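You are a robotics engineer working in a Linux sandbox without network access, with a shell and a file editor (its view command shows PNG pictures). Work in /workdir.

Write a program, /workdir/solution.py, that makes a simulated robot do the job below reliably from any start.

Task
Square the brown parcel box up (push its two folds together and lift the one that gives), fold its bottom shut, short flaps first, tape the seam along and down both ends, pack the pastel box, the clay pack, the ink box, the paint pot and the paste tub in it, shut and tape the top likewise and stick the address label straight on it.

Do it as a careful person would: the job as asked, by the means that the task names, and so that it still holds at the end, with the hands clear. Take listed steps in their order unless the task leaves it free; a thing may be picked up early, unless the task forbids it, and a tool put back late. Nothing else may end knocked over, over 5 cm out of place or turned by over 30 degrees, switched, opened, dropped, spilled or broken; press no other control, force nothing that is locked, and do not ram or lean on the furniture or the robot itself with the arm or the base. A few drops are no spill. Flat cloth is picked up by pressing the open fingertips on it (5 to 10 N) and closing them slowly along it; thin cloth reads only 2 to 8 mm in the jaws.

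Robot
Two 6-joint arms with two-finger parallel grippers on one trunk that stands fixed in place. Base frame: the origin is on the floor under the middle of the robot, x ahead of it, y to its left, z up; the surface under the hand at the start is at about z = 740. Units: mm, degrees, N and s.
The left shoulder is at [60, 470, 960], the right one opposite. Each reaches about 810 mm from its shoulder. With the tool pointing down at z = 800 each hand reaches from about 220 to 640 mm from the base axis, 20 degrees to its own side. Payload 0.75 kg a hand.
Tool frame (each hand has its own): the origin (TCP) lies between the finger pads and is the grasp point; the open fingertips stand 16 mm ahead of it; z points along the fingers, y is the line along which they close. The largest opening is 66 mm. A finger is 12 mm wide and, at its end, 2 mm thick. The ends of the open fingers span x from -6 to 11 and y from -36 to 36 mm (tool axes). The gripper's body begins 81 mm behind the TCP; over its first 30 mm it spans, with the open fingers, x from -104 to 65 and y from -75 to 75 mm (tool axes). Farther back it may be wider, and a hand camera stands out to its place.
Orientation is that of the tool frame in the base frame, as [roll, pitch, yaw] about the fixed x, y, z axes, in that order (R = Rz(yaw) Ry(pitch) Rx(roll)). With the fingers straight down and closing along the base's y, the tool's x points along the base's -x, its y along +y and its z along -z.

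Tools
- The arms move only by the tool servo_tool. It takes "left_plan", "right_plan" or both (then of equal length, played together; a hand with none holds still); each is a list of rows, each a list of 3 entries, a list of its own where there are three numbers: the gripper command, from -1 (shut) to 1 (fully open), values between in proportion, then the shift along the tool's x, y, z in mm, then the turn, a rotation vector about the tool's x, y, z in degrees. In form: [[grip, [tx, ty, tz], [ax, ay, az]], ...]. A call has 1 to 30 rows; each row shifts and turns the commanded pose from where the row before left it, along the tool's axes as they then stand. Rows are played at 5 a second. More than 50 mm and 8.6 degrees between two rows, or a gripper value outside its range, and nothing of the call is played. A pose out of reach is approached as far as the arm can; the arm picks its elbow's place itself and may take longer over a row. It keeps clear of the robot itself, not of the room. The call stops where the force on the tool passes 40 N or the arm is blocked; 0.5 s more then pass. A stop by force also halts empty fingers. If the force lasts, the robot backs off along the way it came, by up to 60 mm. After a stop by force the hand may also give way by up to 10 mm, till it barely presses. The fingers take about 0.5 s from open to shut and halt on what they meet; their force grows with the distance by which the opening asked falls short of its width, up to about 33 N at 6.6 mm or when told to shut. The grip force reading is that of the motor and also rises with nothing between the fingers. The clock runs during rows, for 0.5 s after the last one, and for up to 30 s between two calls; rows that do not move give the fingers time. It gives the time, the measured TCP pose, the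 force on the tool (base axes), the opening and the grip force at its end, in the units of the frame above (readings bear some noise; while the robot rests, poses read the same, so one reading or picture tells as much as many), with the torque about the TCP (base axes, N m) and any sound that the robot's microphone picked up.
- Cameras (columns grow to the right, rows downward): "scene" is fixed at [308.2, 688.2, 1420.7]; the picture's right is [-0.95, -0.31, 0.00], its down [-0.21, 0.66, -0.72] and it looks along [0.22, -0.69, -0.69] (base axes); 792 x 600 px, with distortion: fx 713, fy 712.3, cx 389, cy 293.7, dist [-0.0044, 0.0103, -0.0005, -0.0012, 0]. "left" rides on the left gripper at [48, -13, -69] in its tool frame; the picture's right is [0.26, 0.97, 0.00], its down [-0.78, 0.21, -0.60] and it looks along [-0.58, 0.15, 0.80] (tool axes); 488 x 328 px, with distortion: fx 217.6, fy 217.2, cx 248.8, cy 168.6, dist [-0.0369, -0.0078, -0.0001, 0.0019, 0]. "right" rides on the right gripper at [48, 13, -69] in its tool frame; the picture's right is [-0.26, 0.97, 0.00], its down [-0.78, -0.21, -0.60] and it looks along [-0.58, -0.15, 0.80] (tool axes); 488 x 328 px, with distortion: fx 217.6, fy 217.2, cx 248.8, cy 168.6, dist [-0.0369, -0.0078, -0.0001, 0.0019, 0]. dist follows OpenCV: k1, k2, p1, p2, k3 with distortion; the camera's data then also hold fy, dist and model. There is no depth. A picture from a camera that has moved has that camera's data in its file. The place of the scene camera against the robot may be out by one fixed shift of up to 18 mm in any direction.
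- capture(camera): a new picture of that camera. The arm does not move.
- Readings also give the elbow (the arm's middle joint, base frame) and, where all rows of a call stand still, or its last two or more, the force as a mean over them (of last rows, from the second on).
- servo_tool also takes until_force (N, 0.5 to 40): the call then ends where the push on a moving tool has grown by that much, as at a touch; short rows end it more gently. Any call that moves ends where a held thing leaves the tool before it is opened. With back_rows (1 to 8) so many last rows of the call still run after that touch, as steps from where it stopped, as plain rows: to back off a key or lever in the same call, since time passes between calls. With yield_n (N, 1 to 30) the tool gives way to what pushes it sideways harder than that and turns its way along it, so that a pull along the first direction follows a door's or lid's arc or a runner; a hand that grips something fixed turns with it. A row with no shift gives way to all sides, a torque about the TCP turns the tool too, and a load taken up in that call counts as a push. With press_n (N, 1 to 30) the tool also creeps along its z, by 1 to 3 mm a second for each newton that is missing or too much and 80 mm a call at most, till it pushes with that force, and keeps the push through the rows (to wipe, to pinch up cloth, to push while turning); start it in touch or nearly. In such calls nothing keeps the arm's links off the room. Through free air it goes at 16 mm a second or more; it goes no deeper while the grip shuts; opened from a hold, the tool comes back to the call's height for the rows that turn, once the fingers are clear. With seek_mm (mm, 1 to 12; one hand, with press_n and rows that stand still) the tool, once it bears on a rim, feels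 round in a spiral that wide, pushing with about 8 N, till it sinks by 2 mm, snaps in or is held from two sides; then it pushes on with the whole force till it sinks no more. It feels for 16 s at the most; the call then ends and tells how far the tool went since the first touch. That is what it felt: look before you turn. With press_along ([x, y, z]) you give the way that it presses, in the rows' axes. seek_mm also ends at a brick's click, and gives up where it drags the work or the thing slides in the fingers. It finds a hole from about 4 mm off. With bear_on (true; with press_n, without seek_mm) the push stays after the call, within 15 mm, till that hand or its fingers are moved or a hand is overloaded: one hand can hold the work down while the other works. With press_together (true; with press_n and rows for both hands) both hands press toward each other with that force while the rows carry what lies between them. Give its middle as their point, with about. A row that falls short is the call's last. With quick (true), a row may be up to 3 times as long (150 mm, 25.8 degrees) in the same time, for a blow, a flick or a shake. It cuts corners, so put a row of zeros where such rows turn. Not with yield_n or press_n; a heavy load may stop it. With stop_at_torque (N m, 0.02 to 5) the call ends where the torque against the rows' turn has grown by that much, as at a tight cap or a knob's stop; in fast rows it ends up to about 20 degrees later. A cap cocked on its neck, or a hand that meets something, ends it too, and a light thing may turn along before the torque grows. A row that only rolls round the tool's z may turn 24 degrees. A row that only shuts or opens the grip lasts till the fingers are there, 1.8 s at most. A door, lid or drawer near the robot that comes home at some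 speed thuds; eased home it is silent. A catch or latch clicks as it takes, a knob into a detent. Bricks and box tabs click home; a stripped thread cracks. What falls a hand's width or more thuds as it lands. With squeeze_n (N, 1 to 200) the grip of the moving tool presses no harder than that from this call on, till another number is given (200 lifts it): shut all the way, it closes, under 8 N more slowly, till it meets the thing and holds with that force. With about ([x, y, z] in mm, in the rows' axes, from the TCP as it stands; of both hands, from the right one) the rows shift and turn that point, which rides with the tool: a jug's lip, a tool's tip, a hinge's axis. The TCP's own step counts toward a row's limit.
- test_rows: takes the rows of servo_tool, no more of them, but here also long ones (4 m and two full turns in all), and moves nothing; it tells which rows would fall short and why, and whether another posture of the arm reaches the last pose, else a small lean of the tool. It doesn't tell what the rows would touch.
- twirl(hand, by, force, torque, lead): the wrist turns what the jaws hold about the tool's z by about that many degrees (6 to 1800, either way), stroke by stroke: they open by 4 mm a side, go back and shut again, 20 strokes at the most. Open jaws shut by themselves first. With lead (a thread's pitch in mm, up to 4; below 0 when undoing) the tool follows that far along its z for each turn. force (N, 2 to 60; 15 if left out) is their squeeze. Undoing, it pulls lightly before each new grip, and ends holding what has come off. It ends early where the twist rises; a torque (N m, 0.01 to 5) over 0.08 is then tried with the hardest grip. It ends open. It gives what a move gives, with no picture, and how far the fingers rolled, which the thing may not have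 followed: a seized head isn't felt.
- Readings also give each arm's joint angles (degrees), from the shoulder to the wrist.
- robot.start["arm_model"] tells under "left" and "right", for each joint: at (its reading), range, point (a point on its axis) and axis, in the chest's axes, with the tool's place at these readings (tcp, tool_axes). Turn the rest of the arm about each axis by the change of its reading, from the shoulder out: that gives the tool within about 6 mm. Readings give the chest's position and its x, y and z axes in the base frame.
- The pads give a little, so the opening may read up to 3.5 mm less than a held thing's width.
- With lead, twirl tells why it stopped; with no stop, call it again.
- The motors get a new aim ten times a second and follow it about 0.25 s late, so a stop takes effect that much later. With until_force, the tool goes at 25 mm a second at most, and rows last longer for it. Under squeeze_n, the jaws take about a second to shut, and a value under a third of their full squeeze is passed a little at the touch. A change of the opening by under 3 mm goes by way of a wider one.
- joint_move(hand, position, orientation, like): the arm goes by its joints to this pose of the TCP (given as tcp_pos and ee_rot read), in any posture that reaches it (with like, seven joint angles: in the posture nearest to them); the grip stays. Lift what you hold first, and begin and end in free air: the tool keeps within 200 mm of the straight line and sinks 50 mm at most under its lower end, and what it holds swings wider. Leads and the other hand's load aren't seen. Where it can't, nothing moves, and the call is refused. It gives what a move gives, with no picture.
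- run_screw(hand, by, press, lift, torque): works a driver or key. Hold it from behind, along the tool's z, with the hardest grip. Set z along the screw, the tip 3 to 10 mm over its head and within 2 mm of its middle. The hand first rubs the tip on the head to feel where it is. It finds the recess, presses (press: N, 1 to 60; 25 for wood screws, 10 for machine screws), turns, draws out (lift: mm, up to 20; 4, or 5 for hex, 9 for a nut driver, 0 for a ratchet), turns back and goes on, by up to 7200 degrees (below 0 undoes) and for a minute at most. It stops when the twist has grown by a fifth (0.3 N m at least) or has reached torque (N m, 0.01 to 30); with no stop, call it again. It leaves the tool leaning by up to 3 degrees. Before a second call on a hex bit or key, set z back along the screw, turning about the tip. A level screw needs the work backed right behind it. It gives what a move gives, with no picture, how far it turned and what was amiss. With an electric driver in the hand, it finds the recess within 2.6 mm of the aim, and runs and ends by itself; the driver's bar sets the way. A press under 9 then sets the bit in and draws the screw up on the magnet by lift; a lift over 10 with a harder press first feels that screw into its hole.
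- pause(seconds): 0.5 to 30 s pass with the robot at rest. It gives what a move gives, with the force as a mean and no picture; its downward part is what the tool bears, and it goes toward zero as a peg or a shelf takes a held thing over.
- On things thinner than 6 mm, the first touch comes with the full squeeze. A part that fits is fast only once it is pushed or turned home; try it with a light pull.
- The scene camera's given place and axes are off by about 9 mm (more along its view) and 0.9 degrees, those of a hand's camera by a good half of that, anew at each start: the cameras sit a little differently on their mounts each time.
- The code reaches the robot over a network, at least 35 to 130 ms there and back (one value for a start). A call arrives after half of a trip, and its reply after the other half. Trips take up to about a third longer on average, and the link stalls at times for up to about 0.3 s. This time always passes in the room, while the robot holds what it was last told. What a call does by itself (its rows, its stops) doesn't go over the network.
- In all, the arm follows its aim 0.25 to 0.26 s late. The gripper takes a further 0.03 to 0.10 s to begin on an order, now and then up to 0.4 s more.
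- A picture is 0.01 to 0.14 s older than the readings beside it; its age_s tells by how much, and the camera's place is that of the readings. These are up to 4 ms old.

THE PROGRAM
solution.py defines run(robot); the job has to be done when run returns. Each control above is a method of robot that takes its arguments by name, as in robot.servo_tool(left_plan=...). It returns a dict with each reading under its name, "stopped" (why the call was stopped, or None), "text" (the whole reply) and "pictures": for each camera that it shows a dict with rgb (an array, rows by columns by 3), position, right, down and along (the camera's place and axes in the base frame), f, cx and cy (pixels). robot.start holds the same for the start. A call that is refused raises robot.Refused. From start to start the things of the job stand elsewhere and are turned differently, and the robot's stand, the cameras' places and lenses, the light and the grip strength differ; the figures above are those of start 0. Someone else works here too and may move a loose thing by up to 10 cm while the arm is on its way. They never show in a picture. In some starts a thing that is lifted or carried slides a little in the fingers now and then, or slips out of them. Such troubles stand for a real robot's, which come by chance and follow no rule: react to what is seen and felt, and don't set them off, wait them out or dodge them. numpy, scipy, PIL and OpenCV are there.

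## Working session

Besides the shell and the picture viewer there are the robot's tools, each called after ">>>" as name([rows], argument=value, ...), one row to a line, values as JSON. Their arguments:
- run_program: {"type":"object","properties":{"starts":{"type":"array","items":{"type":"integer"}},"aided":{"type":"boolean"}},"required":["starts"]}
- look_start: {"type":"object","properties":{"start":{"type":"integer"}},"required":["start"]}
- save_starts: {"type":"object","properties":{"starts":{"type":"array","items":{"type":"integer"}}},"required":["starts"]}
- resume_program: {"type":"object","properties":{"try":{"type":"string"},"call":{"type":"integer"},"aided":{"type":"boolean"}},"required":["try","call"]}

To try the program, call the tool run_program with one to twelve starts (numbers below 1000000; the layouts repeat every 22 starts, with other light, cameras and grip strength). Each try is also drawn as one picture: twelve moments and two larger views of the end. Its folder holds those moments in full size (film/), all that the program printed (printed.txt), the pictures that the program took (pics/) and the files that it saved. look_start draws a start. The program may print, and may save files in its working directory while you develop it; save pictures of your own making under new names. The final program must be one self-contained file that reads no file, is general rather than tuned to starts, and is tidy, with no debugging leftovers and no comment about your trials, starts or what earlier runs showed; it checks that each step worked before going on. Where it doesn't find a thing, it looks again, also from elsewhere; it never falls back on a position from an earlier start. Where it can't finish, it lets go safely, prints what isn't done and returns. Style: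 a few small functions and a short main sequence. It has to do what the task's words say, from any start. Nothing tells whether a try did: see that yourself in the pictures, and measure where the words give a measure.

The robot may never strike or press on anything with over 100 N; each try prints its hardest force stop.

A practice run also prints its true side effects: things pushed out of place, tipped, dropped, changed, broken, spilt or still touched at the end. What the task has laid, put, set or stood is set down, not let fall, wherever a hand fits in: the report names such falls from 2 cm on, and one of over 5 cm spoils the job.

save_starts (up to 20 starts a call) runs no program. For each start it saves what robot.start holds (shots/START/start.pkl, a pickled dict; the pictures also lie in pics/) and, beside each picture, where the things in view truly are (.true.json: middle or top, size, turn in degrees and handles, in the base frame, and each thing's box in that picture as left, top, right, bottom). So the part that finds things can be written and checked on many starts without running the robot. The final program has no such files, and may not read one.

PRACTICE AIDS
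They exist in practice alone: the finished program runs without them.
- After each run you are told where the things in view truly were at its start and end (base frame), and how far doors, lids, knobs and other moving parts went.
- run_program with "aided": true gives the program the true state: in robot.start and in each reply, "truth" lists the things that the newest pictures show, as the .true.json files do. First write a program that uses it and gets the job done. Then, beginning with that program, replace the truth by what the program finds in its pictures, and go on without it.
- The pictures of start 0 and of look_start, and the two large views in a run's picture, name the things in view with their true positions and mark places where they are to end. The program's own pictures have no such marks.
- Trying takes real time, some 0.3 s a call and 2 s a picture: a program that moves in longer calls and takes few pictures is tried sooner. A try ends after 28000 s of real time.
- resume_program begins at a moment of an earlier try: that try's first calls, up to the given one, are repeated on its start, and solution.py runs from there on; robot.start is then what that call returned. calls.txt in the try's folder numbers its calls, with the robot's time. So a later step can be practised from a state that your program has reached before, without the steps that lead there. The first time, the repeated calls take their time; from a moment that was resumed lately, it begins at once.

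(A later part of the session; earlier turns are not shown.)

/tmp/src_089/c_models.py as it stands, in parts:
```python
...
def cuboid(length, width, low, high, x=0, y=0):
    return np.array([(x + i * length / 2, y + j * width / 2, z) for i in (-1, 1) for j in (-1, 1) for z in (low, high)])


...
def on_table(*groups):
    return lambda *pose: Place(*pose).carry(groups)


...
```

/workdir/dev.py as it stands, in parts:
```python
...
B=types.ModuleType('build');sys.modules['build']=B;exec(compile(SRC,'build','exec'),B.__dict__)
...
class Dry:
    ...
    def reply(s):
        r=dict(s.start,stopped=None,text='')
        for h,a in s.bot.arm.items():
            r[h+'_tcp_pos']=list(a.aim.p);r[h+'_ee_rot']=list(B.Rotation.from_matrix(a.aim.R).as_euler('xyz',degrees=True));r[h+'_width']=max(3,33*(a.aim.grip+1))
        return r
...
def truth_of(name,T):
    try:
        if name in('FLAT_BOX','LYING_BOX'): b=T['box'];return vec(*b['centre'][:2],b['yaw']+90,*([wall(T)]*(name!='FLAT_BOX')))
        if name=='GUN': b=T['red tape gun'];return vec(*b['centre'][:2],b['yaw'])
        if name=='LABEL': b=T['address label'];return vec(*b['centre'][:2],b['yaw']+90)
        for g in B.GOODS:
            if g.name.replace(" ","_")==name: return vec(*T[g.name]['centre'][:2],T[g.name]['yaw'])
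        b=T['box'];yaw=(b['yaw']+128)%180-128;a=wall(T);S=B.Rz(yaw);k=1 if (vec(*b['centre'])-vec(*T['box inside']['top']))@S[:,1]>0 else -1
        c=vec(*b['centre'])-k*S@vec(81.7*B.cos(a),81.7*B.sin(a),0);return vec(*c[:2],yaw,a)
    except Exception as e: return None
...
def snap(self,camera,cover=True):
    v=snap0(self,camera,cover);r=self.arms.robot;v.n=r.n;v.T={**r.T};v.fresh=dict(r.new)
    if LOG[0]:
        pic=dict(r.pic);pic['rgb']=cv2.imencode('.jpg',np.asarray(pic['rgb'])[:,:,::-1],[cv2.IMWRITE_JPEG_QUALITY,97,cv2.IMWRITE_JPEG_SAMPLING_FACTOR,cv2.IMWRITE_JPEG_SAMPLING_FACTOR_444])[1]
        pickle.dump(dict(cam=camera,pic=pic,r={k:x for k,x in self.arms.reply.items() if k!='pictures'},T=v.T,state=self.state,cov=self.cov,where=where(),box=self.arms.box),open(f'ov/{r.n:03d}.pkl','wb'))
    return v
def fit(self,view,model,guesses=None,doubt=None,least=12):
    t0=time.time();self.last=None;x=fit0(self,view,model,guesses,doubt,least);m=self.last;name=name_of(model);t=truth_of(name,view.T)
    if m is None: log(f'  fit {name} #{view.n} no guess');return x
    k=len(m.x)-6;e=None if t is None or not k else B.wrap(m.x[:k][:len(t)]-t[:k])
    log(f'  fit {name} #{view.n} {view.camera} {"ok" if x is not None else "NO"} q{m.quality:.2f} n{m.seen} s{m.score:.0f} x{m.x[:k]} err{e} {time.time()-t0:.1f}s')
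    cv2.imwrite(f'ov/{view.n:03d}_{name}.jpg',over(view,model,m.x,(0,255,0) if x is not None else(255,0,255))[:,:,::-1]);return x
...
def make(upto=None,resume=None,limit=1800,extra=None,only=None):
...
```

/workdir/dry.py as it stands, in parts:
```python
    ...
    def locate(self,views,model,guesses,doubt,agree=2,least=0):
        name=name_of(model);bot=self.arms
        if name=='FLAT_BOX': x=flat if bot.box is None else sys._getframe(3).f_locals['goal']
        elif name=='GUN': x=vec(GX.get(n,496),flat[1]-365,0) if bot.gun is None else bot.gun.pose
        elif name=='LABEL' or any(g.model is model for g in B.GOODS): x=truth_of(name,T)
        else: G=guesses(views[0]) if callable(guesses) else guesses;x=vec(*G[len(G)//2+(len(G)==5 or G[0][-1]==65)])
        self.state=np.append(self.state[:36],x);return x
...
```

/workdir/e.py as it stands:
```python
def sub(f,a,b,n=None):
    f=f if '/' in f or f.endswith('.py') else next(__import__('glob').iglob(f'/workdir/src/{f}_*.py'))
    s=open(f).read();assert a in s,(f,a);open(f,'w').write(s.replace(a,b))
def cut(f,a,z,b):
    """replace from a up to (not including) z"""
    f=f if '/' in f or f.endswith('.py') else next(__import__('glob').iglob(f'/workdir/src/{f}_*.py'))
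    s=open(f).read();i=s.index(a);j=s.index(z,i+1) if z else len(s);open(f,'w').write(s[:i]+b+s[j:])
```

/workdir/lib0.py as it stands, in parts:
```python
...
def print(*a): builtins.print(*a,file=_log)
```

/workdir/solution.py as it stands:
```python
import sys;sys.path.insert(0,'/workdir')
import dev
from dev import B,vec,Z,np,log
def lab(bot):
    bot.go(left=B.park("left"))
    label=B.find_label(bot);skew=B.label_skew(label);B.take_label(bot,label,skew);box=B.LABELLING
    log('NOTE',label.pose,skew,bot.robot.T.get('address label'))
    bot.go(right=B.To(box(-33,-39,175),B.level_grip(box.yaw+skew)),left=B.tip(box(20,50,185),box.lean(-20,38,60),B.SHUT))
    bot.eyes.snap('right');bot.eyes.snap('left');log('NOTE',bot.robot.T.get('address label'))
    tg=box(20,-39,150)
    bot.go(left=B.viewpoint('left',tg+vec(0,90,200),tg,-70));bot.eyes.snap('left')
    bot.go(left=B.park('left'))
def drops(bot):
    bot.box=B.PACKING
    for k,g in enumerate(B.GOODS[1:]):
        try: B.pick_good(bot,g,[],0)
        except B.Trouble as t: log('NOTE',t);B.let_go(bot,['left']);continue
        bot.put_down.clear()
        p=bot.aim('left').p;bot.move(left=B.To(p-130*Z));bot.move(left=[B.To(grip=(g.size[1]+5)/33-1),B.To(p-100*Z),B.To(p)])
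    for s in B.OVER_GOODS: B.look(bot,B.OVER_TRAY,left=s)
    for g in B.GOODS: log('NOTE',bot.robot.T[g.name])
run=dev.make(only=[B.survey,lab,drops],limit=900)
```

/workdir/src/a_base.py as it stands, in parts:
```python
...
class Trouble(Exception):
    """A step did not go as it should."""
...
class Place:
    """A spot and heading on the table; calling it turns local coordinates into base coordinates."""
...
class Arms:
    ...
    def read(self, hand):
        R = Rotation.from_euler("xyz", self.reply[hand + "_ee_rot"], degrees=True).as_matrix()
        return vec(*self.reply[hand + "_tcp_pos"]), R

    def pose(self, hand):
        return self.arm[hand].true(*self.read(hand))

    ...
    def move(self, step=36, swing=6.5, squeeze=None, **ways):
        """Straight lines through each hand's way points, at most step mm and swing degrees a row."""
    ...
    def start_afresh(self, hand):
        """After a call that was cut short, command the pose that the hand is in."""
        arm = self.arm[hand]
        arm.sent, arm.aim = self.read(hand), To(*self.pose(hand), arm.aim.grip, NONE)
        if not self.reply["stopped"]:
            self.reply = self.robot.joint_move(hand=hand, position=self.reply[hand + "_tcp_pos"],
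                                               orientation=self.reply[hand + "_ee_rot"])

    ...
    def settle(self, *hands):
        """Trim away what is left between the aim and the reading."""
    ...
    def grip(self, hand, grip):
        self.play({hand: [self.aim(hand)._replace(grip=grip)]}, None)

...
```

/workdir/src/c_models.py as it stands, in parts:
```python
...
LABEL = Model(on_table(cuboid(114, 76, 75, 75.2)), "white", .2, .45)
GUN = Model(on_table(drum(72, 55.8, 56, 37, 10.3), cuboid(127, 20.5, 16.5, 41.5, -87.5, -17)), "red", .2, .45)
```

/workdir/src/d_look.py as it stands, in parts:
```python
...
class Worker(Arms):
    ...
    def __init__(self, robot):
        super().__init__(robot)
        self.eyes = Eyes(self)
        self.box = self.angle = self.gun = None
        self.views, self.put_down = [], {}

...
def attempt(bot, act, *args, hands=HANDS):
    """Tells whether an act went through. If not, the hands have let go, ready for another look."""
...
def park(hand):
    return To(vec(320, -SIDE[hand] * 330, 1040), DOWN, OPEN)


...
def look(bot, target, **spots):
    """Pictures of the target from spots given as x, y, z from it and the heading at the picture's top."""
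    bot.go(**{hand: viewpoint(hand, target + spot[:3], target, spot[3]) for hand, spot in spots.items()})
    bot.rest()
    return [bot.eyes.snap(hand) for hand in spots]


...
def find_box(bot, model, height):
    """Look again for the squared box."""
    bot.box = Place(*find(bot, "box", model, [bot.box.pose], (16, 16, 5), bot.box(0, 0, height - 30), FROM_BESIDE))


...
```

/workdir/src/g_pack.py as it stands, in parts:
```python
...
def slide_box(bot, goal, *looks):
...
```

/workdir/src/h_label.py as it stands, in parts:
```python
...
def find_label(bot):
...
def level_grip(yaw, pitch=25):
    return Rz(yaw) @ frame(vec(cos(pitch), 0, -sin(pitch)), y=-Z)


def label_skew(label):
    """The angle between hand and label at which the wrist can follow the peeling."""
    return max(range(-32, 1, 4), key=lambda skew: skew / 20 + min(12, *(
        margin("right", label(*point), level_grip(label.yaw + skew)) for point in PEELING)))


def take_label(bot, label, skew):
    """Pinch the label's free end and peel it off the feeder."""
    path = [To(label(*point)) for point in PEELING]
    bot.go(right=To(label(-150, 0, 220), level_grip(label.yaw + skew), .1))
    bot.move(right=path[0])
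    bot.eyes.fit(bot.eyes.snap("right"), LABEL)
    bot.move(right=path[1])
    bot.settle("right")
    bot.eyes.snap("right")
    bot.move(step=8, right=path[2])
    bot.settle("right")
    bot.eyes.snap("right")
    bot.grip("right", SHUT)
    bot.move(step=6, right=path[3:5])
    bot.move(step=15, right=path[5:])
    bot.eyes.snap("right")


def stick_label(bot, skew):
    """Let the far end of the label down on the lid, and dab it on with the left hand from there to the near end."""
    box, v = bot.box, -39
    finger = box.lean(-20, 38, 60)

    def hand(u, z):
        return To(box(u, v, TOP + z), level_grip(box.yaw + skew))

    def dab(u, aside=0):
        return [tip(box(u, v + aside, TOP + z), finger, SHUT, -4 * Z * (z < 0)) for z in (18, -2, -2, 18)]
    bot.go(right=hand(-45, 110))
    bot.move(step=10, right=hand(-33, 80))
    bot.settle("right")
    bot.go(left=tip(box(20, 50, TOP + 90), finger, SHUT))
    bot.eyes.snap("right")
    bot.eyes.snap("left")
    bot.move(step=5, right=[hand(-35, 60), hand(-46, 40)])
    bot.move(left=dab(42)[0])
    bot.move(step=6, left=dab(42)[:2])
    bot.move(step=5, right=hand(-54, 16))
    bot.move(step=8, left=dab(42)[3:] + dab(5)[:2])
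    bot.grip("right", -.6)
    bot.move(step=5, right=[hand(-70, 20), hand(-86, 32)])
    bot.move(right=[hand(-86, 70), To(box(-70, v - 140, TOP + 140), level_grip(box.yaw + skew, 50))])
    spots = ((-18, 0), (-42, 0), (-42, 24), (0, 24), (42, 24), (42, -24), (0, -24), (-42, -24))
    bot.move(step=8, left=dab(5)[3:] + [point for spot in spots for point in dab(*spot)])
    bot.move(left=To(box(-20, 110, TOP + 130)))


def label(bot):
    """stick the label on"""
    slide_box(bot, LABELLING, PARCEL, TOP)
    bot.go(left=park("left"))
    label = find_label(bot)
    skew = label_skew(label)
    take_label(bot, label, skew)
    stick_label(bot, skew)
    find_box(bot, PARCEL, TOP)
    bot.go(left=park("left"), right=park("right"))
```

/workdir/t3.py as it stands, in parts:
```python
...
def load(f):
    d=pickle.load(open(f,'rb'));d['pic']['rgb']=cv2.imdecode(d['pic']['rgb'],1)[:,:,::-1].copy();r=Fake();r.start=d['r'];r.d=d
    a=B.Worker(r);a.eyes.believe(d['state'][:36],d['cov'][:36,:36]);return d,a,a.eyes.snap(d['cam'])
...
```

View /workdir/v/a.png

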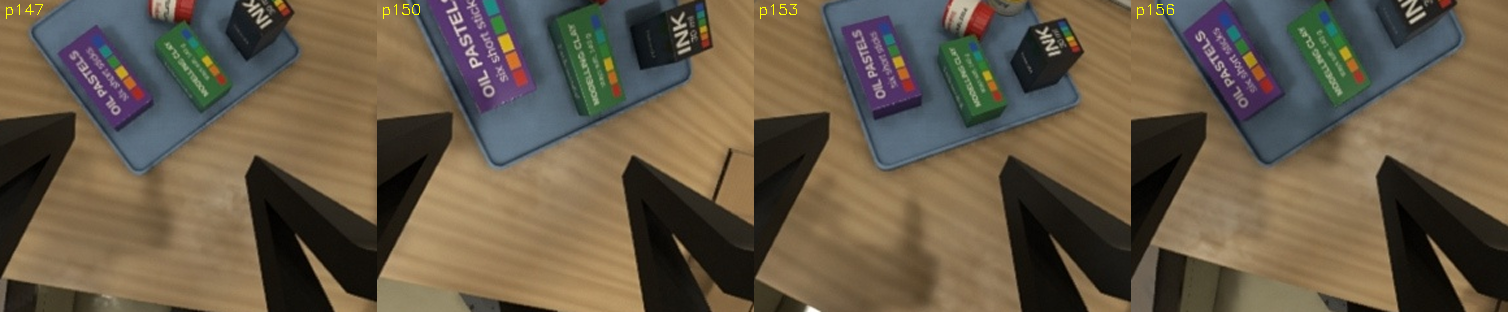

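```bash
cd /workdir; cat > /tmp/ed3.py <<'E'
import sys;sys.path.insert(0,'/workdir')
from e import *
cut('a','''            self.reply = self.robot.joint_move''','    def go(','''            with suppress(self.robot.Refused):
                self.reply = self.robot.joint_move(hand=hand, position=self.reply[hand + "_tcp_pos"],
                                                   orientation=self.reply[hand + "_ee_rot"],
                                                   like=self.reply[hand + "_joint angles"])

''')
sub('h','skew / 20 + min(12, *(','skew / 20 + min(7, *(')
sub('h','range(-32, 1, 4)','range(-32, 1, 2)')
sub('c','GUN = Model','''STUCK_LABEL = Model(on_table(cuboid(114, 76, TOP, TOP + .2)), "white", .2, .45)
GUN = Model''')
cut('h','def take_label','def stick_label','''def take_label(bot):
    """Pinch the label's free end and peel it off the feeder."""
    label = find_label(bot)
    bot.skew = label_skew(label)
    bot.go(right=To(label(-150, 0, 220), level_grip(label.yaw + bot.skew), .1))
    bot.move(right=To(label(*PEELING[0])))
    found = bot.eyes.fit(bot.eyes.snap("right"), LABEL)
    if found is None:
        raise Trouble("the label is no longer where it was")
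    path = [To(Place(*found)(*point), level_grip(found[2] + bot.skew)) for point in PEELING]
    for point in path[1:3]:
        bot.move(step=10, right=point)
        bot.settle("right")
    bot.grip("right", SHUT)
    bot.move(step=6, right=path[3:5])
    bot.move(step=15, right=path[5:])


def label_in_hand(bot, view):
    """The heading of the label that droops from the right fingers, and how far left of them it sits; or None."""
    p = bot.pose("right")[0]

    def sheet(yaw, aside, along, droop, roll):
        points = [(along + s * cos(25 + droop * s / 114), aside + side * 38, -s * sin(25 + droop * s / 114))
                  for s in range(0, 115, 38) for side in (-1, 1)]
        return [p + np.array(points) @ (Rz(yaw) @ Rx(roll)).T]
    found = bot.eyes.fit(view, Model(sheet, "white", .2, .42), [(bot.box.yaw, 0, 0, 12, 0)], (6, 6, 5, 4, 1.5))
    return None if found is None else found[:2]


def bring_label(bot):
    """Take the label and hold it over the lid, and see how it has to be turned to lie straight."""
    take_label(bot)
    bot.go(right=To(bot.box(-33, -39, TOP + 100), level_grip(bot.box.yaw + bot.skew)))
    for spot in ((20, 60, 190, -70), (60, 100, 170, -90), (-10, 110, 200, -60)):
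        seen = label_in_hand(bot, look(bot, bot.box(20, -39, TOP + 70), left=spot)[0])
        if seen is not None:
            bot.skew, bot.aside = bot.skew - .8 * (seen[0] - bot.box.yaw), seen[1]
            return
    raise Trouble("the label is not in the fingers")


''')
sub('h','def stick_label(bot, skew):','def stick_label(bot):')
sub('h','    box, v = bot.box, -39\n','    box, v, skew = bot.box, -39, bot.skew\n')
sub('h','return To(box(u, v, TOP + z), level_grip','return To(box(u, v - bot.aside, TOP + z), level_grip')
sub('h','''    bot.go(right=hand(-45, 110))
    bot.move(step=10, right=hand(-33, 80))''','''    bot.move(step=10, right=hand(-33, 85))''')
sub('h','''    bot.eyes.snap("right")
    bot.eyes.snap("left")
''','')
cut('h','def label(bot)',None,'''def label(bot):
    """stick the label on straight"""
    slide_box(bot, LABELLING, PARCEL, TOP)
    bot.go(left=park("left"))
    if not any(attempt(bot, bring_label) for _ in range(3)):
        raise Trouble("I cannot get hold of the label")
    stick_label(bot)
    find_box(bot, PARCEL, TOP)
    bot.go(left=park("left"), right=park("right"))
    found = bot.eyes.locate(bot.views, STUCK_LABEL, [(*bot.box(0, -39, 0)[:2], bot.box.yaw)], (10, 10, 5), 1, 8)
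    if found is None or abs(found[2] - bot.box.yaw) > 6:
        raise Trouble("the label does not lie straight on the lid")
''')
sub('d','self.box = self.angle = self.gun = None','self.box = self.angle = self.gun = self.skew = self.aside = None')
E
python3 /tmp/ed3.py; cat > t9.py <<'E'
from t3 import *
k=0
for r in sorted(glob.glob('runs/090_*')):
    F=[f for f in sorted(glob.glob(r+'/ov/0[45]*.pkl')) if pickle.load(open(f,'rb'))['where']=='?'];d,a,v=load(F[-1]);a.box=B.LABELLING
    x=B.label_in_hand(a,v);m=a.eyes.last;print(r,m.x[:5],round(m.quality,2),m.seen,d['T']['address label']['yaw']+90)
E
python3 t9.py; python3 - <<'E'
s=open('/workdir/dev.py').read()
s=s.replace("if name=='LABEL':","if name in('LABEL','STUCK_LABEL'):")
open('/workdir/dev.py','w').write(s)
E
NOMALLOC=1 python3 dry.py 1 20 8 4| cut -c1-150; cat > stub.py <<'E'
import sys;sys.path.insert(0,'/workdir')
import dev
run=dev.make(limit=2100)
E
cp stub.py solution.py; rm -rf runs/090_*/pics runs/090_*/film; df -h /workdir | tail -1
```

```text
runs/090_start14 [-6.8 -0.6  4.9  9.8 -0.3] 0.68 28 -7.0
runs/090_start17 [-6.   3.   0.9  9.6 -0.3] 0.58 29 -6.0
runs/090_start20 [-9.6  1.4  7.2  9.2  1.9] 0.6 30 -12.0
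runs/090_start3 [-4.2  0.3 -0.1  9.4 -0.3] 0.62 30 -7.0
runs/090_start4 [-6.2  1.8  4.6  9.5 -0.1] 0.62 28 -8.0
runs/090_start8 [-7.6  6.4  3.4  9.4  1. ] 0.64 28 -9.0
-- 1
DONE 6s
sim s 783.7
-- 20
DONE 7s
sim s 810.8
-- 8
DONE 7s
sim s 810.6
-- 4
DONE 7s
sim s 841.3
/dev/vda        252G  2.3G   79G   3% /
```

```bash
cd /workdir; python3 - <<'E'
from e import *
sub('h','''            bot.skew, bot.aside = bot.skew - .8 * (seen[0] - bot.box.yaw), seen[1]''','''            askew = seen[0] - bot.box.yaw
            bot.skew, bot.aside = bot.skew - askew + np.clip(askew, -2, 2), seen[1]''')
E
NOMALLOC=1 python3 dry.py 1 | cut -c1-150
```

```text
-- 1
DONE 6s
sim s 783.7
```

>>> run_program(starts=[44,46,48,49,51,53,54,56,58,59,61,64], aided=true)

```text
start 44: the program ran to its end; ended at 1146 s after 626 calls; force stops 0; side effects: none; picture: runs/091_start44/film.png
truly, at the start (base frame, mm): brown parcel box middle [474.0, -17.0, 742.0], turned -87.0 degrees; pastel box middle [565.0, 349.0, 757.0], turned -66.0 degrees; brown parcel box inside top [435.0, -18.0, 823.0], turned -87.0 degrees; clay pack middle [474.0, 357.0, 760.0], turned -66.0 degrees; ink box middle [399.0, 329.0, 773.0], turned -66.0 degrees; paint pot middle [517.0, 261.0, 769.0], turned 24.0 degrees; paste tub middle [437.0, 242.0, 764.0], turned 24.0 degrees; address label middle [677.0, -245.0, 815.0], turned -107.0 degrees; brown parcel box front bottom flap middle [388.0, -21.0, 742.0], turned to 0.0 degrees (shut 90.0, open 0.0); brown parcel box back bottom flap middle [395.0, -180.0, 751.0], turned to 0.0 degrees (shut 90.0, open 0.0); brown parcel box left bottom flap middle [390.0, 10.0, 748.0], turned to 0.0 degrees (shut 90.0, open 0.0); brown parcel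 box back wall middle [481.0, -176.0, 751.0], turned to 178.0 degrees (shut 90.0, open 0.0); brown parcel box left wall middle [473.0, 13.0, 748.0], turned to 2.0 degrees (shut 90.0, open 0.0); brown parcel box left top flap middle [555.0, 17.0, 748.0], turned to 0.0 degrees (shut 90.0, open 0.0); brown parcel box front top flap middle [560.0, -13.0, 742.0], turned to 0.0 degrees (shut 90.0, open 0.0); brown parcel box back top flap middle [568.0, -173.0, 751.0], turned to 0.0 degrees (shut 90.0, open 0.0)
truly, at the end (base frame, mm): brown parcel box middle [401.0, 127.0, 787.0], turned -6.0 degrees; address label middle [395.0, 5.0, 835.0], turned -96.0 degrees; brown parcel box front top flap middle [397.0, 86.0, 833.0], turned to 90.2 degrees (shut 90.0, open 0.0); goods tray middle [492.0, 316.0, 745.0], turned -66.0 degrees; brown parcel box left top flap middle [323.0, 53.0, 829.0], turned to 89.9 degrees (shut 90.0, open 0.0); red tape gun middle [506.0, -421.0, 769.0], turned -7.0 degrees; brown parcel box left wall middle [282.0, 57.0, 787.0], turned to 89.1 degrees (shut 90.0, open 0.0); brown parcel box back wall middle [386.0, -36.0, 787.0], turned to 90.9 degrees (shut 90.0, open 0.0); brown parcel box right top flap middle [464.0, 37.0, 829.0], turned to 89.9 degrees (shut 90.0, open 0.0); brown parcel box back top flap middle [390.0, 4.0, 833.0], turned to 90.1 degrees (shut 90.0, open 0.0); brown parcel box right wall middle [505.0, 33.0, 787.0], turned to 89.1 degrees (shut 90.0, open 0.0)
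truly, parts that move: brown parcel box front bottom flap turns from 90 (shut) to 0 (open) degrees: 0 at the start, -4.1 to 90.3 on the way, 90 at the end; brown parcel box back bottom flap turns from 90 (shut) to 0 (open) degrees: 0 at the start, -10.6 to 90.3 on the way, 90 at the end; brown parcel box left bottom flap turns from 90 (shut) to 0 (open) degrees: 0 at the start, 0 to 121 on the way, 89.7 at the end; brown parcel box back wall turns from 90 (shut) to 0 (open) degrees: 178 at the start, 55.9 to 178 on the way, 90.9 at the end; brown parcel box left wall turns from 90 (shut) to 0 (open) degrees: 2 at the start, 2 to 124.1 on the way, 89.1 at the end; brown parcel box left top flap turns from 90 (shut) to 0 (open) degrees: 0 at the start, -1.9 to 112.7 on the way, 89.9 at the end; brown parcel box front top flap turns from 90 (shut) to 0 (open) degrees: 0 at the start, -3.2 to 90.3 on the way, 90.2 at the end; brown parcel box back top flap turns from 90 (shut) to 0 (open) degrees: 0 at the start, -2.6 to 90.3 on the way, 90.1 at the end
Letting go to look again: stopped in row 4 (left hand): the held thing left the tool; the commanded pose is now the measured one.
Letting go to look again: the paint pot is no longer where it was.
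Letting go to look again: stopped in row 2 (left hand): the held thing left the tool; the commanded pose is now the measured one.
Letting go to look again: the paste tub does not reach the floor of the box.
DONE 1965s

start 46: the program ran to its end; ended at 1011 s after 535 calls; force stops 0; side effects: none; picture: runs/091_start46/film.png
truly, at the start (base frame, mm): brown parcel box middle [465.0, -75.0, 742.0], turned -90.0 degrees; pastel box middle [557.0, 370.0, 757.0], turned -43.0 degrees; brown parcel box inside top [425.0, -75.0, 823.0], turned -90.0 degrees; clay pack middle [469.0, 343.0, 760.0], turned -43.0 degrees; ink box middle [411.0, 288.0, 773.0], turned -43.0 degrees; paint pot middle [546.0, 271.0, 769.0], turned 47.0 degrees; paste tub middle [480.0, 223.0, 764.0], turned 47.0 degrees; address label middle [679.0, -230.0, 815.0], turned -90.0 degrees; brown parcel box left bottom flap middle [383.0, -45.0, 748.0], turned to 0.0 degrees (shut 90.0, open 0.0); brown parcel box front bottom flap middle [379.0, -75.0, 742.0], turned to 0.0 degrees (shut 90.0, open 0.0); goods tray middle [502.0, 312.0, 745.0], turned -43.0 degrees; brown parcel box left wall middle [465.0, -45.0, 748.0], turned to 2.0 degrees (shut 90.0, open 0.0); brown parcel box back bottom flap middle [379.0, -235.0, 751.0], turned to 0.0 degrees (shut 90.0, open 0.0); brown parcel box back wall middle [465.0, -235.0, 751.0], turned to 178.0 degrees (shut 90.0, open 0.0); brown parcel box left top flap middle [547.0, -45.0, 748.0], turned to 0.0 degrees (shut 90.0, open 0.0); brown parcel box front top flap middle [551.0, -75.0, 742.0], turned to 0.0 degrees (shut 90.0, open 0.0)
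truly, at the end (base frame, mm): brown parcel box middle [406.0, 113.0, 787.0], turned -6.0 degrees; address label middle [403.0, -8.0, 835.0], turned -95.0 degrees; brown parcel box front top flap middle [402.0, 72.0, 833.0], turned to 90.2 degrees (shut 90.0, open 0.0); goods tray middle [502.0, 312.0, 745.0], turned -43.0 degrees; red tape gun middle [502.0, -435.0, 769.0], turned -7.0 degrees; brown parcel box left top flap middle [328.0, 39.0, 829.0], turned to 89.9 degrees (shut 90.0, open 0.0); brown parcel box back wall middle [392.0, -50.0, 787.0], turned to 90.8 degrees (shut 90.0, open 0.0); brown parcel box left wall middle [288.0, 42.0, 787.0], turned to 89.2 degrees (shut 90.0, open 0.0); brown parcel box back top flap middle [396.0, -10.0, 833.0], turned to 90.2 degrees (shut 90.0, open 0.0); brown parcel box right top flap middle [470.0, 24.0, 829.0], turned to 89.9 degrees (shut 90.0, open 0.0)
truly, parts that move: brown parcel box left bottom flap turns from 90 (shut) to 0 (open) degrees: 0 at the start, 0 to 121.7 on the way, 89.7 at the end; brown parcel box front bottom flap turns from 90 (shut) to 0 (open) degrees: 0 at the start, -4.3 to 90.3 on the way, 90 at the end; brown parcel box left wall turns from 90 (shut) to 0 (open) degrees: 2 at the start, 2 to 124.3 on the way, 89.2 at the end; brown parcel box back bottom flap turns from 90 (shut) to 0 (open) degrees: 0 at the start, -9.9 to 90.3 on the way, 90 at the end; brown parcel box back wall turns from 90 (shut) to 0 (open) degrees: 178 at the start, 55.7 to 178 on the way, 90.8 at the end; brown parcel box left top flap turns from 90 (shut) to 0 (open) degrees: 0 at the start, -0.5 to 111.3 on the way, 89.9 at the end; brown parcel box front top flap turns from 90 (shut) to 0 (open) degrees: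 0 at the start, -1.5 to 90.3 on the way, 90.2 at the end; brown parcel box back top flap turns from 90 (shut) to 0 (open) degrees: 0 at the start, -7.7 to 90.3 on the way, 90.2 at the end
DONE 1772s

start 48: the program ran to its end; ended at 651 s after 335 calls; force stops 1, the hardest at 40 N; side effects: pc gun on the floor; pc carton right bottom is still touched; pc carton back bottom is still touched; picture: runs/091_start48/film.png
truly, at the start (base frame, mm): brown parcel box middle [496.0, -61.0, 742.0], turned -79.0 degrees; pastel box middle [565.0, 387.0, 757.0], turned 47.0 degrees; brown parcel box inside top [457.0, -69.0, 823.0], turned -79.0 degrees; clay pack middle [592.0, 299.0, 760.0], turned 47.0 degrees; ink box middle [647.0, 241.0, 773.0], turned 47.0 degrees; paint pot middle [664.0, 376.0, 769.0], turned 137.0 degrees; paste tub middle [712.0, 310.0, 764.0], turned 137.0 degrees; address label middle [715.0, -209.0, 815.0], turned -94.0 degrees; brown parcel box front bottom flap middle [411.0, -78.0, 742.0], turned to 0.0 degrees (shut 90.0, open 0.0); brown parcel box left bottom flap middle [409.0, -47.0, 748.0], turned to 0.0 degrees (shut 90.0, open 0.0); brown parcel box back bottom flap middle [443.0, -235.0, 751.0], turned to 0.0 degrees (shut 90.0, open 0.0); brown parcel box left wall middle [490.0, -31.0, 748.0], turned to 2.0 degrees (shut 90.0, open 0.0); brown parcel box back wall middle [527.0, -218.0, 751.0], turned to 178.0 degrees (shut 90.0, open 0.0); brown parcel box left top flap middle [571.0, -15.0, 748.0], turned to 0.0 degrees (shut 90.0, open 0.0); brown parcel box front top flap middle [581.0, -44.0, 742.0], turned to 0.0 degrees (shut 90.0, open 0.0); brown parcel box back top flap middle [612.0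, -201.0, 751.0], turned to 0.0 degrees (shut 90.0, open 0.0)
truly, at the end (base frame, mm): brown parcel box middle [514.0, 197.0, 866.0], turned 91.0 degrees; pastel box middle [572.0, 391.0, 757.0], turned 45.0 degrees; brown parcel box inside top [433.0, 196.0, 906.0], turned 91.0 degrees; clay pack middle [597.0, 303.0, 760.0], turned 45.0 degrees; ink box middle [650.0, 243.0, 773.0], turned 45.0 degrees; paint pot middle [671.0, 377.0, 769.0], turned 135.0 degrees; paste tub middle [717.0, 310.0, 764.0], turned 135.0 degrees; address label middle [715.0, -209.0, 815.0], turned -94.0 degrees; brown parcel box right bottom flap middle [430.0, 271.0, 903.0], turned to 98.0 degrees (shut 90.0, open 0.0); brown parcel box back wall middle [351.0, 201.0, 866.0], turned to 92.4 degrees (shut 90.0, open 0.0); brown parcel box back bottom flap middle [328.0, 201.0, 946.0], turned to -33.1 degrees (shut 90.0, open 0.0); brown parcel box front bottom flap middle [482.0, 197.0, 937.0], turned to 52.0 degrees (shut 90.0, open 0.0); brown parcel box right wall middle [431.0, 311.0, 866.0], turned to 87.6 degrees (shut 90.0, open 0.0); brown parcel box left bottom flap middle [435.0, 128.0, 909.0], turned to 88.8 degrees (shut 90.0, open 0.0); brown parcel box back top flap middle [349.0, 201.0, 780.0], turned to -2.5 degrees (shut 90.0, open 0.0); brown parcel box left wall middle [434.0, 87.0, 866.0], turned to 87.6 degrees (shut 90.0, open 0.0)
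truly, parts that move: brown parcel box front bottom flap turns from 90 (shut) to 0 (open) degrees: 0 at the start, -3.8 to 90.5 on the way, 52 at the end; brown parcel box left bottom flap turns from 90 (shut) to 0 (open) degrees: 0 at the start, 0 to 123.4 on the way, 88.8 at the end; brown parcel box back bottom flap turns from 90 (shut) to 0 (open) degrees: 0 at the start, -55.7 to 90.3 on the way, -33.1 at the end; brown parcel box left wall turns from 90 (shut) to 0 (open) degrees: 2 at the start, 2 to 124 on the way, 87.6 at the end; brown parcel box back wall turns from 90 (shut) to 0 (open) degrees: 178 at the start, 56 to 178 on the way, 92.4 at the end; brown parcel box left top flap turns from 90 (shut) to 0 (open) degrees: 0 at the start, 0 to 0 on the way, 0 at the end; brown parcel box front top flap turns from 90 (shut) to 0 (open) degrees: 0 at the start, -4.1 to 0.4 on the way, -0.3 at the end; brown parcel box back top flap turns from 90 (shut) to 0 (open) degrees: 0 at the start, -5.4 to 2.8 on the way, -2.5 at the end
Letting go to look again: the tape did not sound like one piece.
Letting go to look again: the right hand cannot reach [ 234.  258. 1066.].
Letting go to look again: I cannot find the tape gun.
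Letting go to look again: I cannot find the tape gun.
Letting go to look again: I cannot find the tape gun.
Letting go to look again: I cannot find the tape gun.
EXC tape_bottom Trouble('I cannot get hold of the tape gun')

start 49: the program ran to its end; ended at 1004 s after 528 calls; force stops 0; side effects: none; picture: runs/091_start49/film.png
truly, at the start (base frame, mm): brown parcel box middle [470.0, -33.0, 742.0], turned -109.0 degrees; pastel box middle [528.0, 401.0, 757.0], turned -46.0 degrees; brown parcel box inside top [432.0, -21.0, 823.0], turned -109.0 degrees; clay pack middle [439.0, 378.0, 760.0], turned -46.0 degrees; ink box middle [378.0, 326.0, 773.0], turned -46.0 degrees; paint pot middle [512.0, 302.0, 769.0], turned 44.0 degrees; paste tub middle [444.0, 257.0, 764.0], turned 44.0 degrees; address label middle [682.0, -229.0, 815.0], turned -84.0 degrees; goods tray middle [471.0, 345.0, 745.0], turned -46.0 degrees; brown parcel box back bottom flap middle [337.0, -157.0, 751.0], turned to 0.0 degrees (shut 90.0, open 0.0); brown parcel box right bottom flap middle [331.0, -187.0, 745.0], turned to -0.0 degrees (shut 90.0, open 0.0); brown parcel box front bottom flap middle [388.0, -6.0, 742.0], turned to 0.0 degrees (shut 90.0, open 0.0); brown parcel box left bottom flap middle [402.0, 22.0, 748.0], turned to 0.0 degrees (shut 90.0, open 0.0); brown parcel box back wall middle [419.0, -185.0, 751.0], turned to 178.0 degrees (shut 90.0, open 0.0); brown parcel box right wall middle [409.0, -213.0, 745.0], turned to 2.0 degrees (shut 90.0, open 0.0); brown parcel box left wall middle [480.0, -5.0, 748.0], turned to 2.0 degrees (shut 90.0, open 0.0)
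truly, at the end (base frame, mm): brown parcel box middle [400.0, 112.0, 787.0], turned -5.0 degrees; address label middle [399.0, -12.0, 835.0], turned -95.0 degrees; goods tray middle [471.0, 345.0, 745.0], turned -46.0 degrees; brown parcel box front top flap middle [397.0, 71.0, 833.0], turned to 90.2 degrees (shut 90.0, open 0.0); red tape gun middle [502.0, -424.0, 769.0], turned -16.0 degrees; brown parcel box left top flap middle [324.0, 37.0, 829.0], turned to 89.9 degrees (shut 90.0, open 0.0); brown parcel box left wall middle [284.0, 39.0, 787.0], turned to 88.5 degrees (shut 90.0, open 0.0); brown parcel box back wall middle [390.0, -52.0, 787.0], turned to 91.5 degrees (shut 90.0, open 0.0); brown parcel box back top flap middle [394.0, -11.0, 833.0], turned to 90.2 degrees (shut 90.0, open 0.0)
truly, parts that move: brown parcel box back bottom flap turns from 90 (shut) to 0 (open) degrees: 0 at the start, -10.8 to 90.3 on the way, 90 at the end; brown parcel box right bottom flap turns from 90 (shut) to 0 (open) degrees: -0 at the start, -1.6 to 114.8 on the way, 89.7 at the end; brown parcel box front bottom flap turns from 90 (shut) to 0 (open) degrees: 0 at the start, -5 to 90.3 on the way, 90 at the end; brown parcel box left bottom flap turns from 90 (shut) to 0 (open) degrees: 0 at the start, 0 to 120.8 on the way, 89.7 at the end; brown parcel box back wall turns from 90 (shut) to 0 (open) degrees: 178 at the start, 56.1 to 178 on the way, 91.5 at the end; brown parcel box right wall turns from 90 (shut) to 0 (open) degrees: 2 at the start, 2 to 123.9 on the way, 88.5 at the end; brown parcel box left wall turns from 90 (shut) to 0 (open) degrees: 2 at the start, 2 to 123.9 on the way, 88.5 at the end; brown parcel box right top flap turns from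 90 (shut) to 0 (open) degrees: -0 at the start, -0 to 110.2 on the way, 89.9 at the end
DONE 1815s

start 51: the program ran to its end; ended at 438 s after 231 calls; force stops 2, the hardest at 40 N; side effects: pc carton back is still touched; picture: runs/091_start51/film.png
truly, at the start (base frame, mm): brown parcel box middle [480.0, -32.0, 742.0], turned -86.0 degrees; pastel box middle [655.0, 228.0, 757.0], turned -121.0 degrees; brown parcel box inside top [440.0, -35.0, 823.0], turned -86.0 degrees; clay pack middle [610.0, 309.0, 760.0], turned -121.0 degrees; ink box middle [544.0, 354.0, 773.0], turned -121.0 degrees; paint pot middle [555.0, 219.0, 769.0], turned -31.0 degrees; paste tub middle [495.0, 273.0, 764.0], turned -31.0 degrees; address label middle [721.0, -197.0, 815.0], turned -86.0 degrees; brown parcel box left bottom flap middle [395.0, -8.0, 748.0], turned to 0.0 degrees (shut 90.0, open 0.0); brown parcel box front bottom flap middle [393.0, -39.0, 742.0], turned to 0.0 degrees (shut 90.0, open 0.0); brown parcel box back bottom flap middle [405.0, -198.0, 751.0], turned to 0.0 degrees (shut 90.0, open 0.0); brown parcel box left wall middle [477.0, -2.0, 748.0], turned to 2.0 degrees (shut 90.0, open 0.0); brown parcel box back wall middle [492.0, -192.0, 751.0], turned to 178.0 degrees (shut 90.0, open 0.0); brown parcel box left top flap middle [560.0, 4.0, 748.0], turned to 0.0 degrees (shut 90.0, open 0.0); brown parcel box front top flap middle [566.0, -26.0, 742.0], turned to 0.0 degrees (shut 90.0, open 0.0); brown parcel box back top flap middle [578.0, -185.0, 751.0], turned to 0.0 degrees (shut 90.0, open 0.0)
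truly, at the end (base frame, mm): brown parcel box middle [367.0, 63.0, 874.0], turned 50.0 degrees; pastel box middle [655.0, 228.0, 757.0], turned -121.0 degrees; clay pack middle [610.0, 309.0, 760.0], turned -121.0 degrees; ink box middle [544.0, 354.0, 773.0], turned -121.0 degrees; paint pot middle [555.0, 219.0, 769.0], turned -31.0 degrees; paste tub middle [495.0, 273.0, 764.0], turned -31.0 degrees; address label middle [721.0, -197.0, 815.0], turned -86.0 degrees; brown parcel box front bottom flap middle [332.0, 84.0, 940.0], turned to 52.5 degrees (shut 90.0, open 0.0); brown parcel box right bottom flap middle [345.0, 171.0, 915.0], turned to 87.5 degrees (shut 90.0, open 0.0); brown parcel box back bottom flap middle [258.0, 150.0, 929.0], turned to 52.0 degrees (shut 90.0, open 0.0); brown parcel box left bottom flap middle [253.0, 63.0, 901.0], turned to 87.5 degrees (shut 90.0, open 0.0); brown parcel box right wall middle [378.0, 202.0, 876.0], turned to 89.7 degrees (shut 90.0, open 0.0); brown parcel box left wall middle [233.0, 32.0, 854.0], turned to 89.7 degrees (shut 90.0, open 0.0); brown parcel box back wall middle [244.0, 171.0, 856.0], turned to 90.3 degrees (shut 90.0, open 0.0); brown parcel box front top flap middle [379.0, 64.0, 789.0], turned to 0.9 degrees (shut 90.0, open 0.0); brown parcel box right top flap middle [390.0, 201.0, 794.0], turned to 0.4 degrees (shut 90.0, open 0.0)
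truly, parts that move: brown parcel box left bottom flap turns from 90 (shut) to 0 (open) degrees: 0 at the start, 0 to 122.9 on the way, 87.5 at the end; brown parcel box front bottom flap turns from 90 (shut) to 0 (open) degrees: 0 at the start, -4.4 to 90.6 on the way, 52.5 at the end; brown parcel box back bottom flap turns from 90 (shut) to 0 (open) degrees: 0 at the start, -9.9 to 90.3 on the way, 52 at the end; brown parcel box left wall turns from 90 (shut) to 0 (open) degrees: 2 at the start, 2 to 124.8 on the way, 89.7 at the end; brown parcel box back wall turns from 90 (shut) to 0 (open) degrees: 178 at the start, 55.2 to 178 on the way, 90.3 at the end; brown parcel box left top flap turns from 90 (shut) to 0 (open) degrees: 0 at the start, 0 to 0 on the way, 0 at the end; brown parcel box front top flap turns from 90 (shut) to 0 (open) degrees: 0 at the start, -3.6 to 2.1 on the way, 0.9 at the end; brown parcel box back top flap turns from 90 (shut) to 0 (open) degrees: 0 at the start, -2.8 to 3.8 on the way, -0.5 at the end
Letting go to look again: stopped in row 13 (right hand): the arm was blocked; the commanded pose is now the measured one.
Letting go to look again: I cannot see the tape on the gun's roller.
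EXC tape_bottom Trouble('stopped in row 2 (right hand): the force on the tool passed its limit at 40 N (the readings are from after the

start 53: the program ran to its end; ended at 685 s after 359 calls; force stops 0; side effects: none; picture: runs/091_start53/film.png
truly, at the start (base frame, mm): brown parcel box middle [412.0, -66.0, 742.0], turned -73.0 degrees; pastel box middle [615.0, 277.0, 757.0], turned -116.0 degrees; brown parcel box inside top [374.0, -78.0, 823.0], turned -73.0 degrees; clay pack middle [563.0, 353.0, 760.0], turned -116.0 degrees; ink box middle [493.0, 392.0, 773.0], turned -116.0 degrees; paint pot middle [517.0, 258.0, 769.0], turned -26.0 degrees; paste tub middle [451.0, 306.0, 764.0], turned -26.0 degrees; address label middle [691.0, -213.0, 815.0], turned -101.0 degrees; brown parcel box left bottom flap middle [325.0, -62.0, 748.0], turned to 0.0 degrees (shut 90.0, open 0.0); brown parcel box front bottom flap middle [330.0, -92.0, 742.0], turned to 0.0 degrees (shut 90.0, open 0.0); brown parcel box left wall middle [403.0, -37.0, 748.0], turned to 2.0 degrees (shut 90.0, open 0.0); brown parcel box left top flap middle [482.0, -13.0, 748.0], turned to 0.0 degrees (shut 90.0, open 0.0); brown parcel box back bottom flap middle [377.0, -244.0, 751.0], turned to 0.0 degrees (shut 90.0, open 0.0); brown parcel box front top flap middle [495.0, -40.0, 742.0], turned to 0.0 degrees (shut 90.0, open 0.0); brown parcel box back wall middle [460.0, -219.0, 751.0], turned to 178.0 degrees (shut 90.0, open 0.0); brown parcel box back top flap middle [542.0, -193.0, 751.0], turned to 0.0 degrees (shut 90.0, open 0.0)
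truly, at the end (base frame, mm): brown parcel box middle [382.0, 75.0, 866.0], turned 145.0 degrees; pastel box middle [615.0, 277.0, 757.0], turned -116.0 degrees; brown parcel box inside top [335.0, 8.0, 906.0], turned 145.0 degrees; clay pack middle [563.0, 353.0, 760.0], turned -116.0 degrees; ink box middle [493.0, 392.0, 773.0], turned -116.0 degrees; paint pot middle [517.0, 258.0, 769.0], turned -26.0 degrees; paste tub middle [451.0, 306.0, 764.0], turned -26.0 degrees; address label middle [691.0, -213.0, 815.0], turned -101.0 degrees; brown parcel box front bottom flap middle [359.0, 41.0, 912.0], turned to 90.3 degrees (shut 90.0, open 0.0); brown parcel box right bottom flap middle [273.0, 49.0, 908.0], turned to 90.0 degrees (shut 90.0, open 0.0); brown parcel box back bottom flap middle [306.0, -22.0, 912.0], turned to 90.3 degrees (shut 90.0, open 0.0); brown parcel box right wall middle [241.0, 74.0, 866.0], turned to 87.6 degrees (shut 90.0, open 0.0); brown parcel box left bottom flap middle [392.0, -30.0, 908.0], turned to 90.0 degrees (shut 90.0, open 0.0); brown parcel box back wall middle [283.0, -56.0, 866.0], turned to 92.4 degrees (shut 90.0, open 0.0); brown parcel box left wall middle [424.0, -55.0, 866.0], turned to 87.6 degrees (shut 90.0, open 0.0); brown parcel box front top flap middle [381.0, 74.0, 780.0], turned to 1.4 degrees (shut 90.0, open 0.0)
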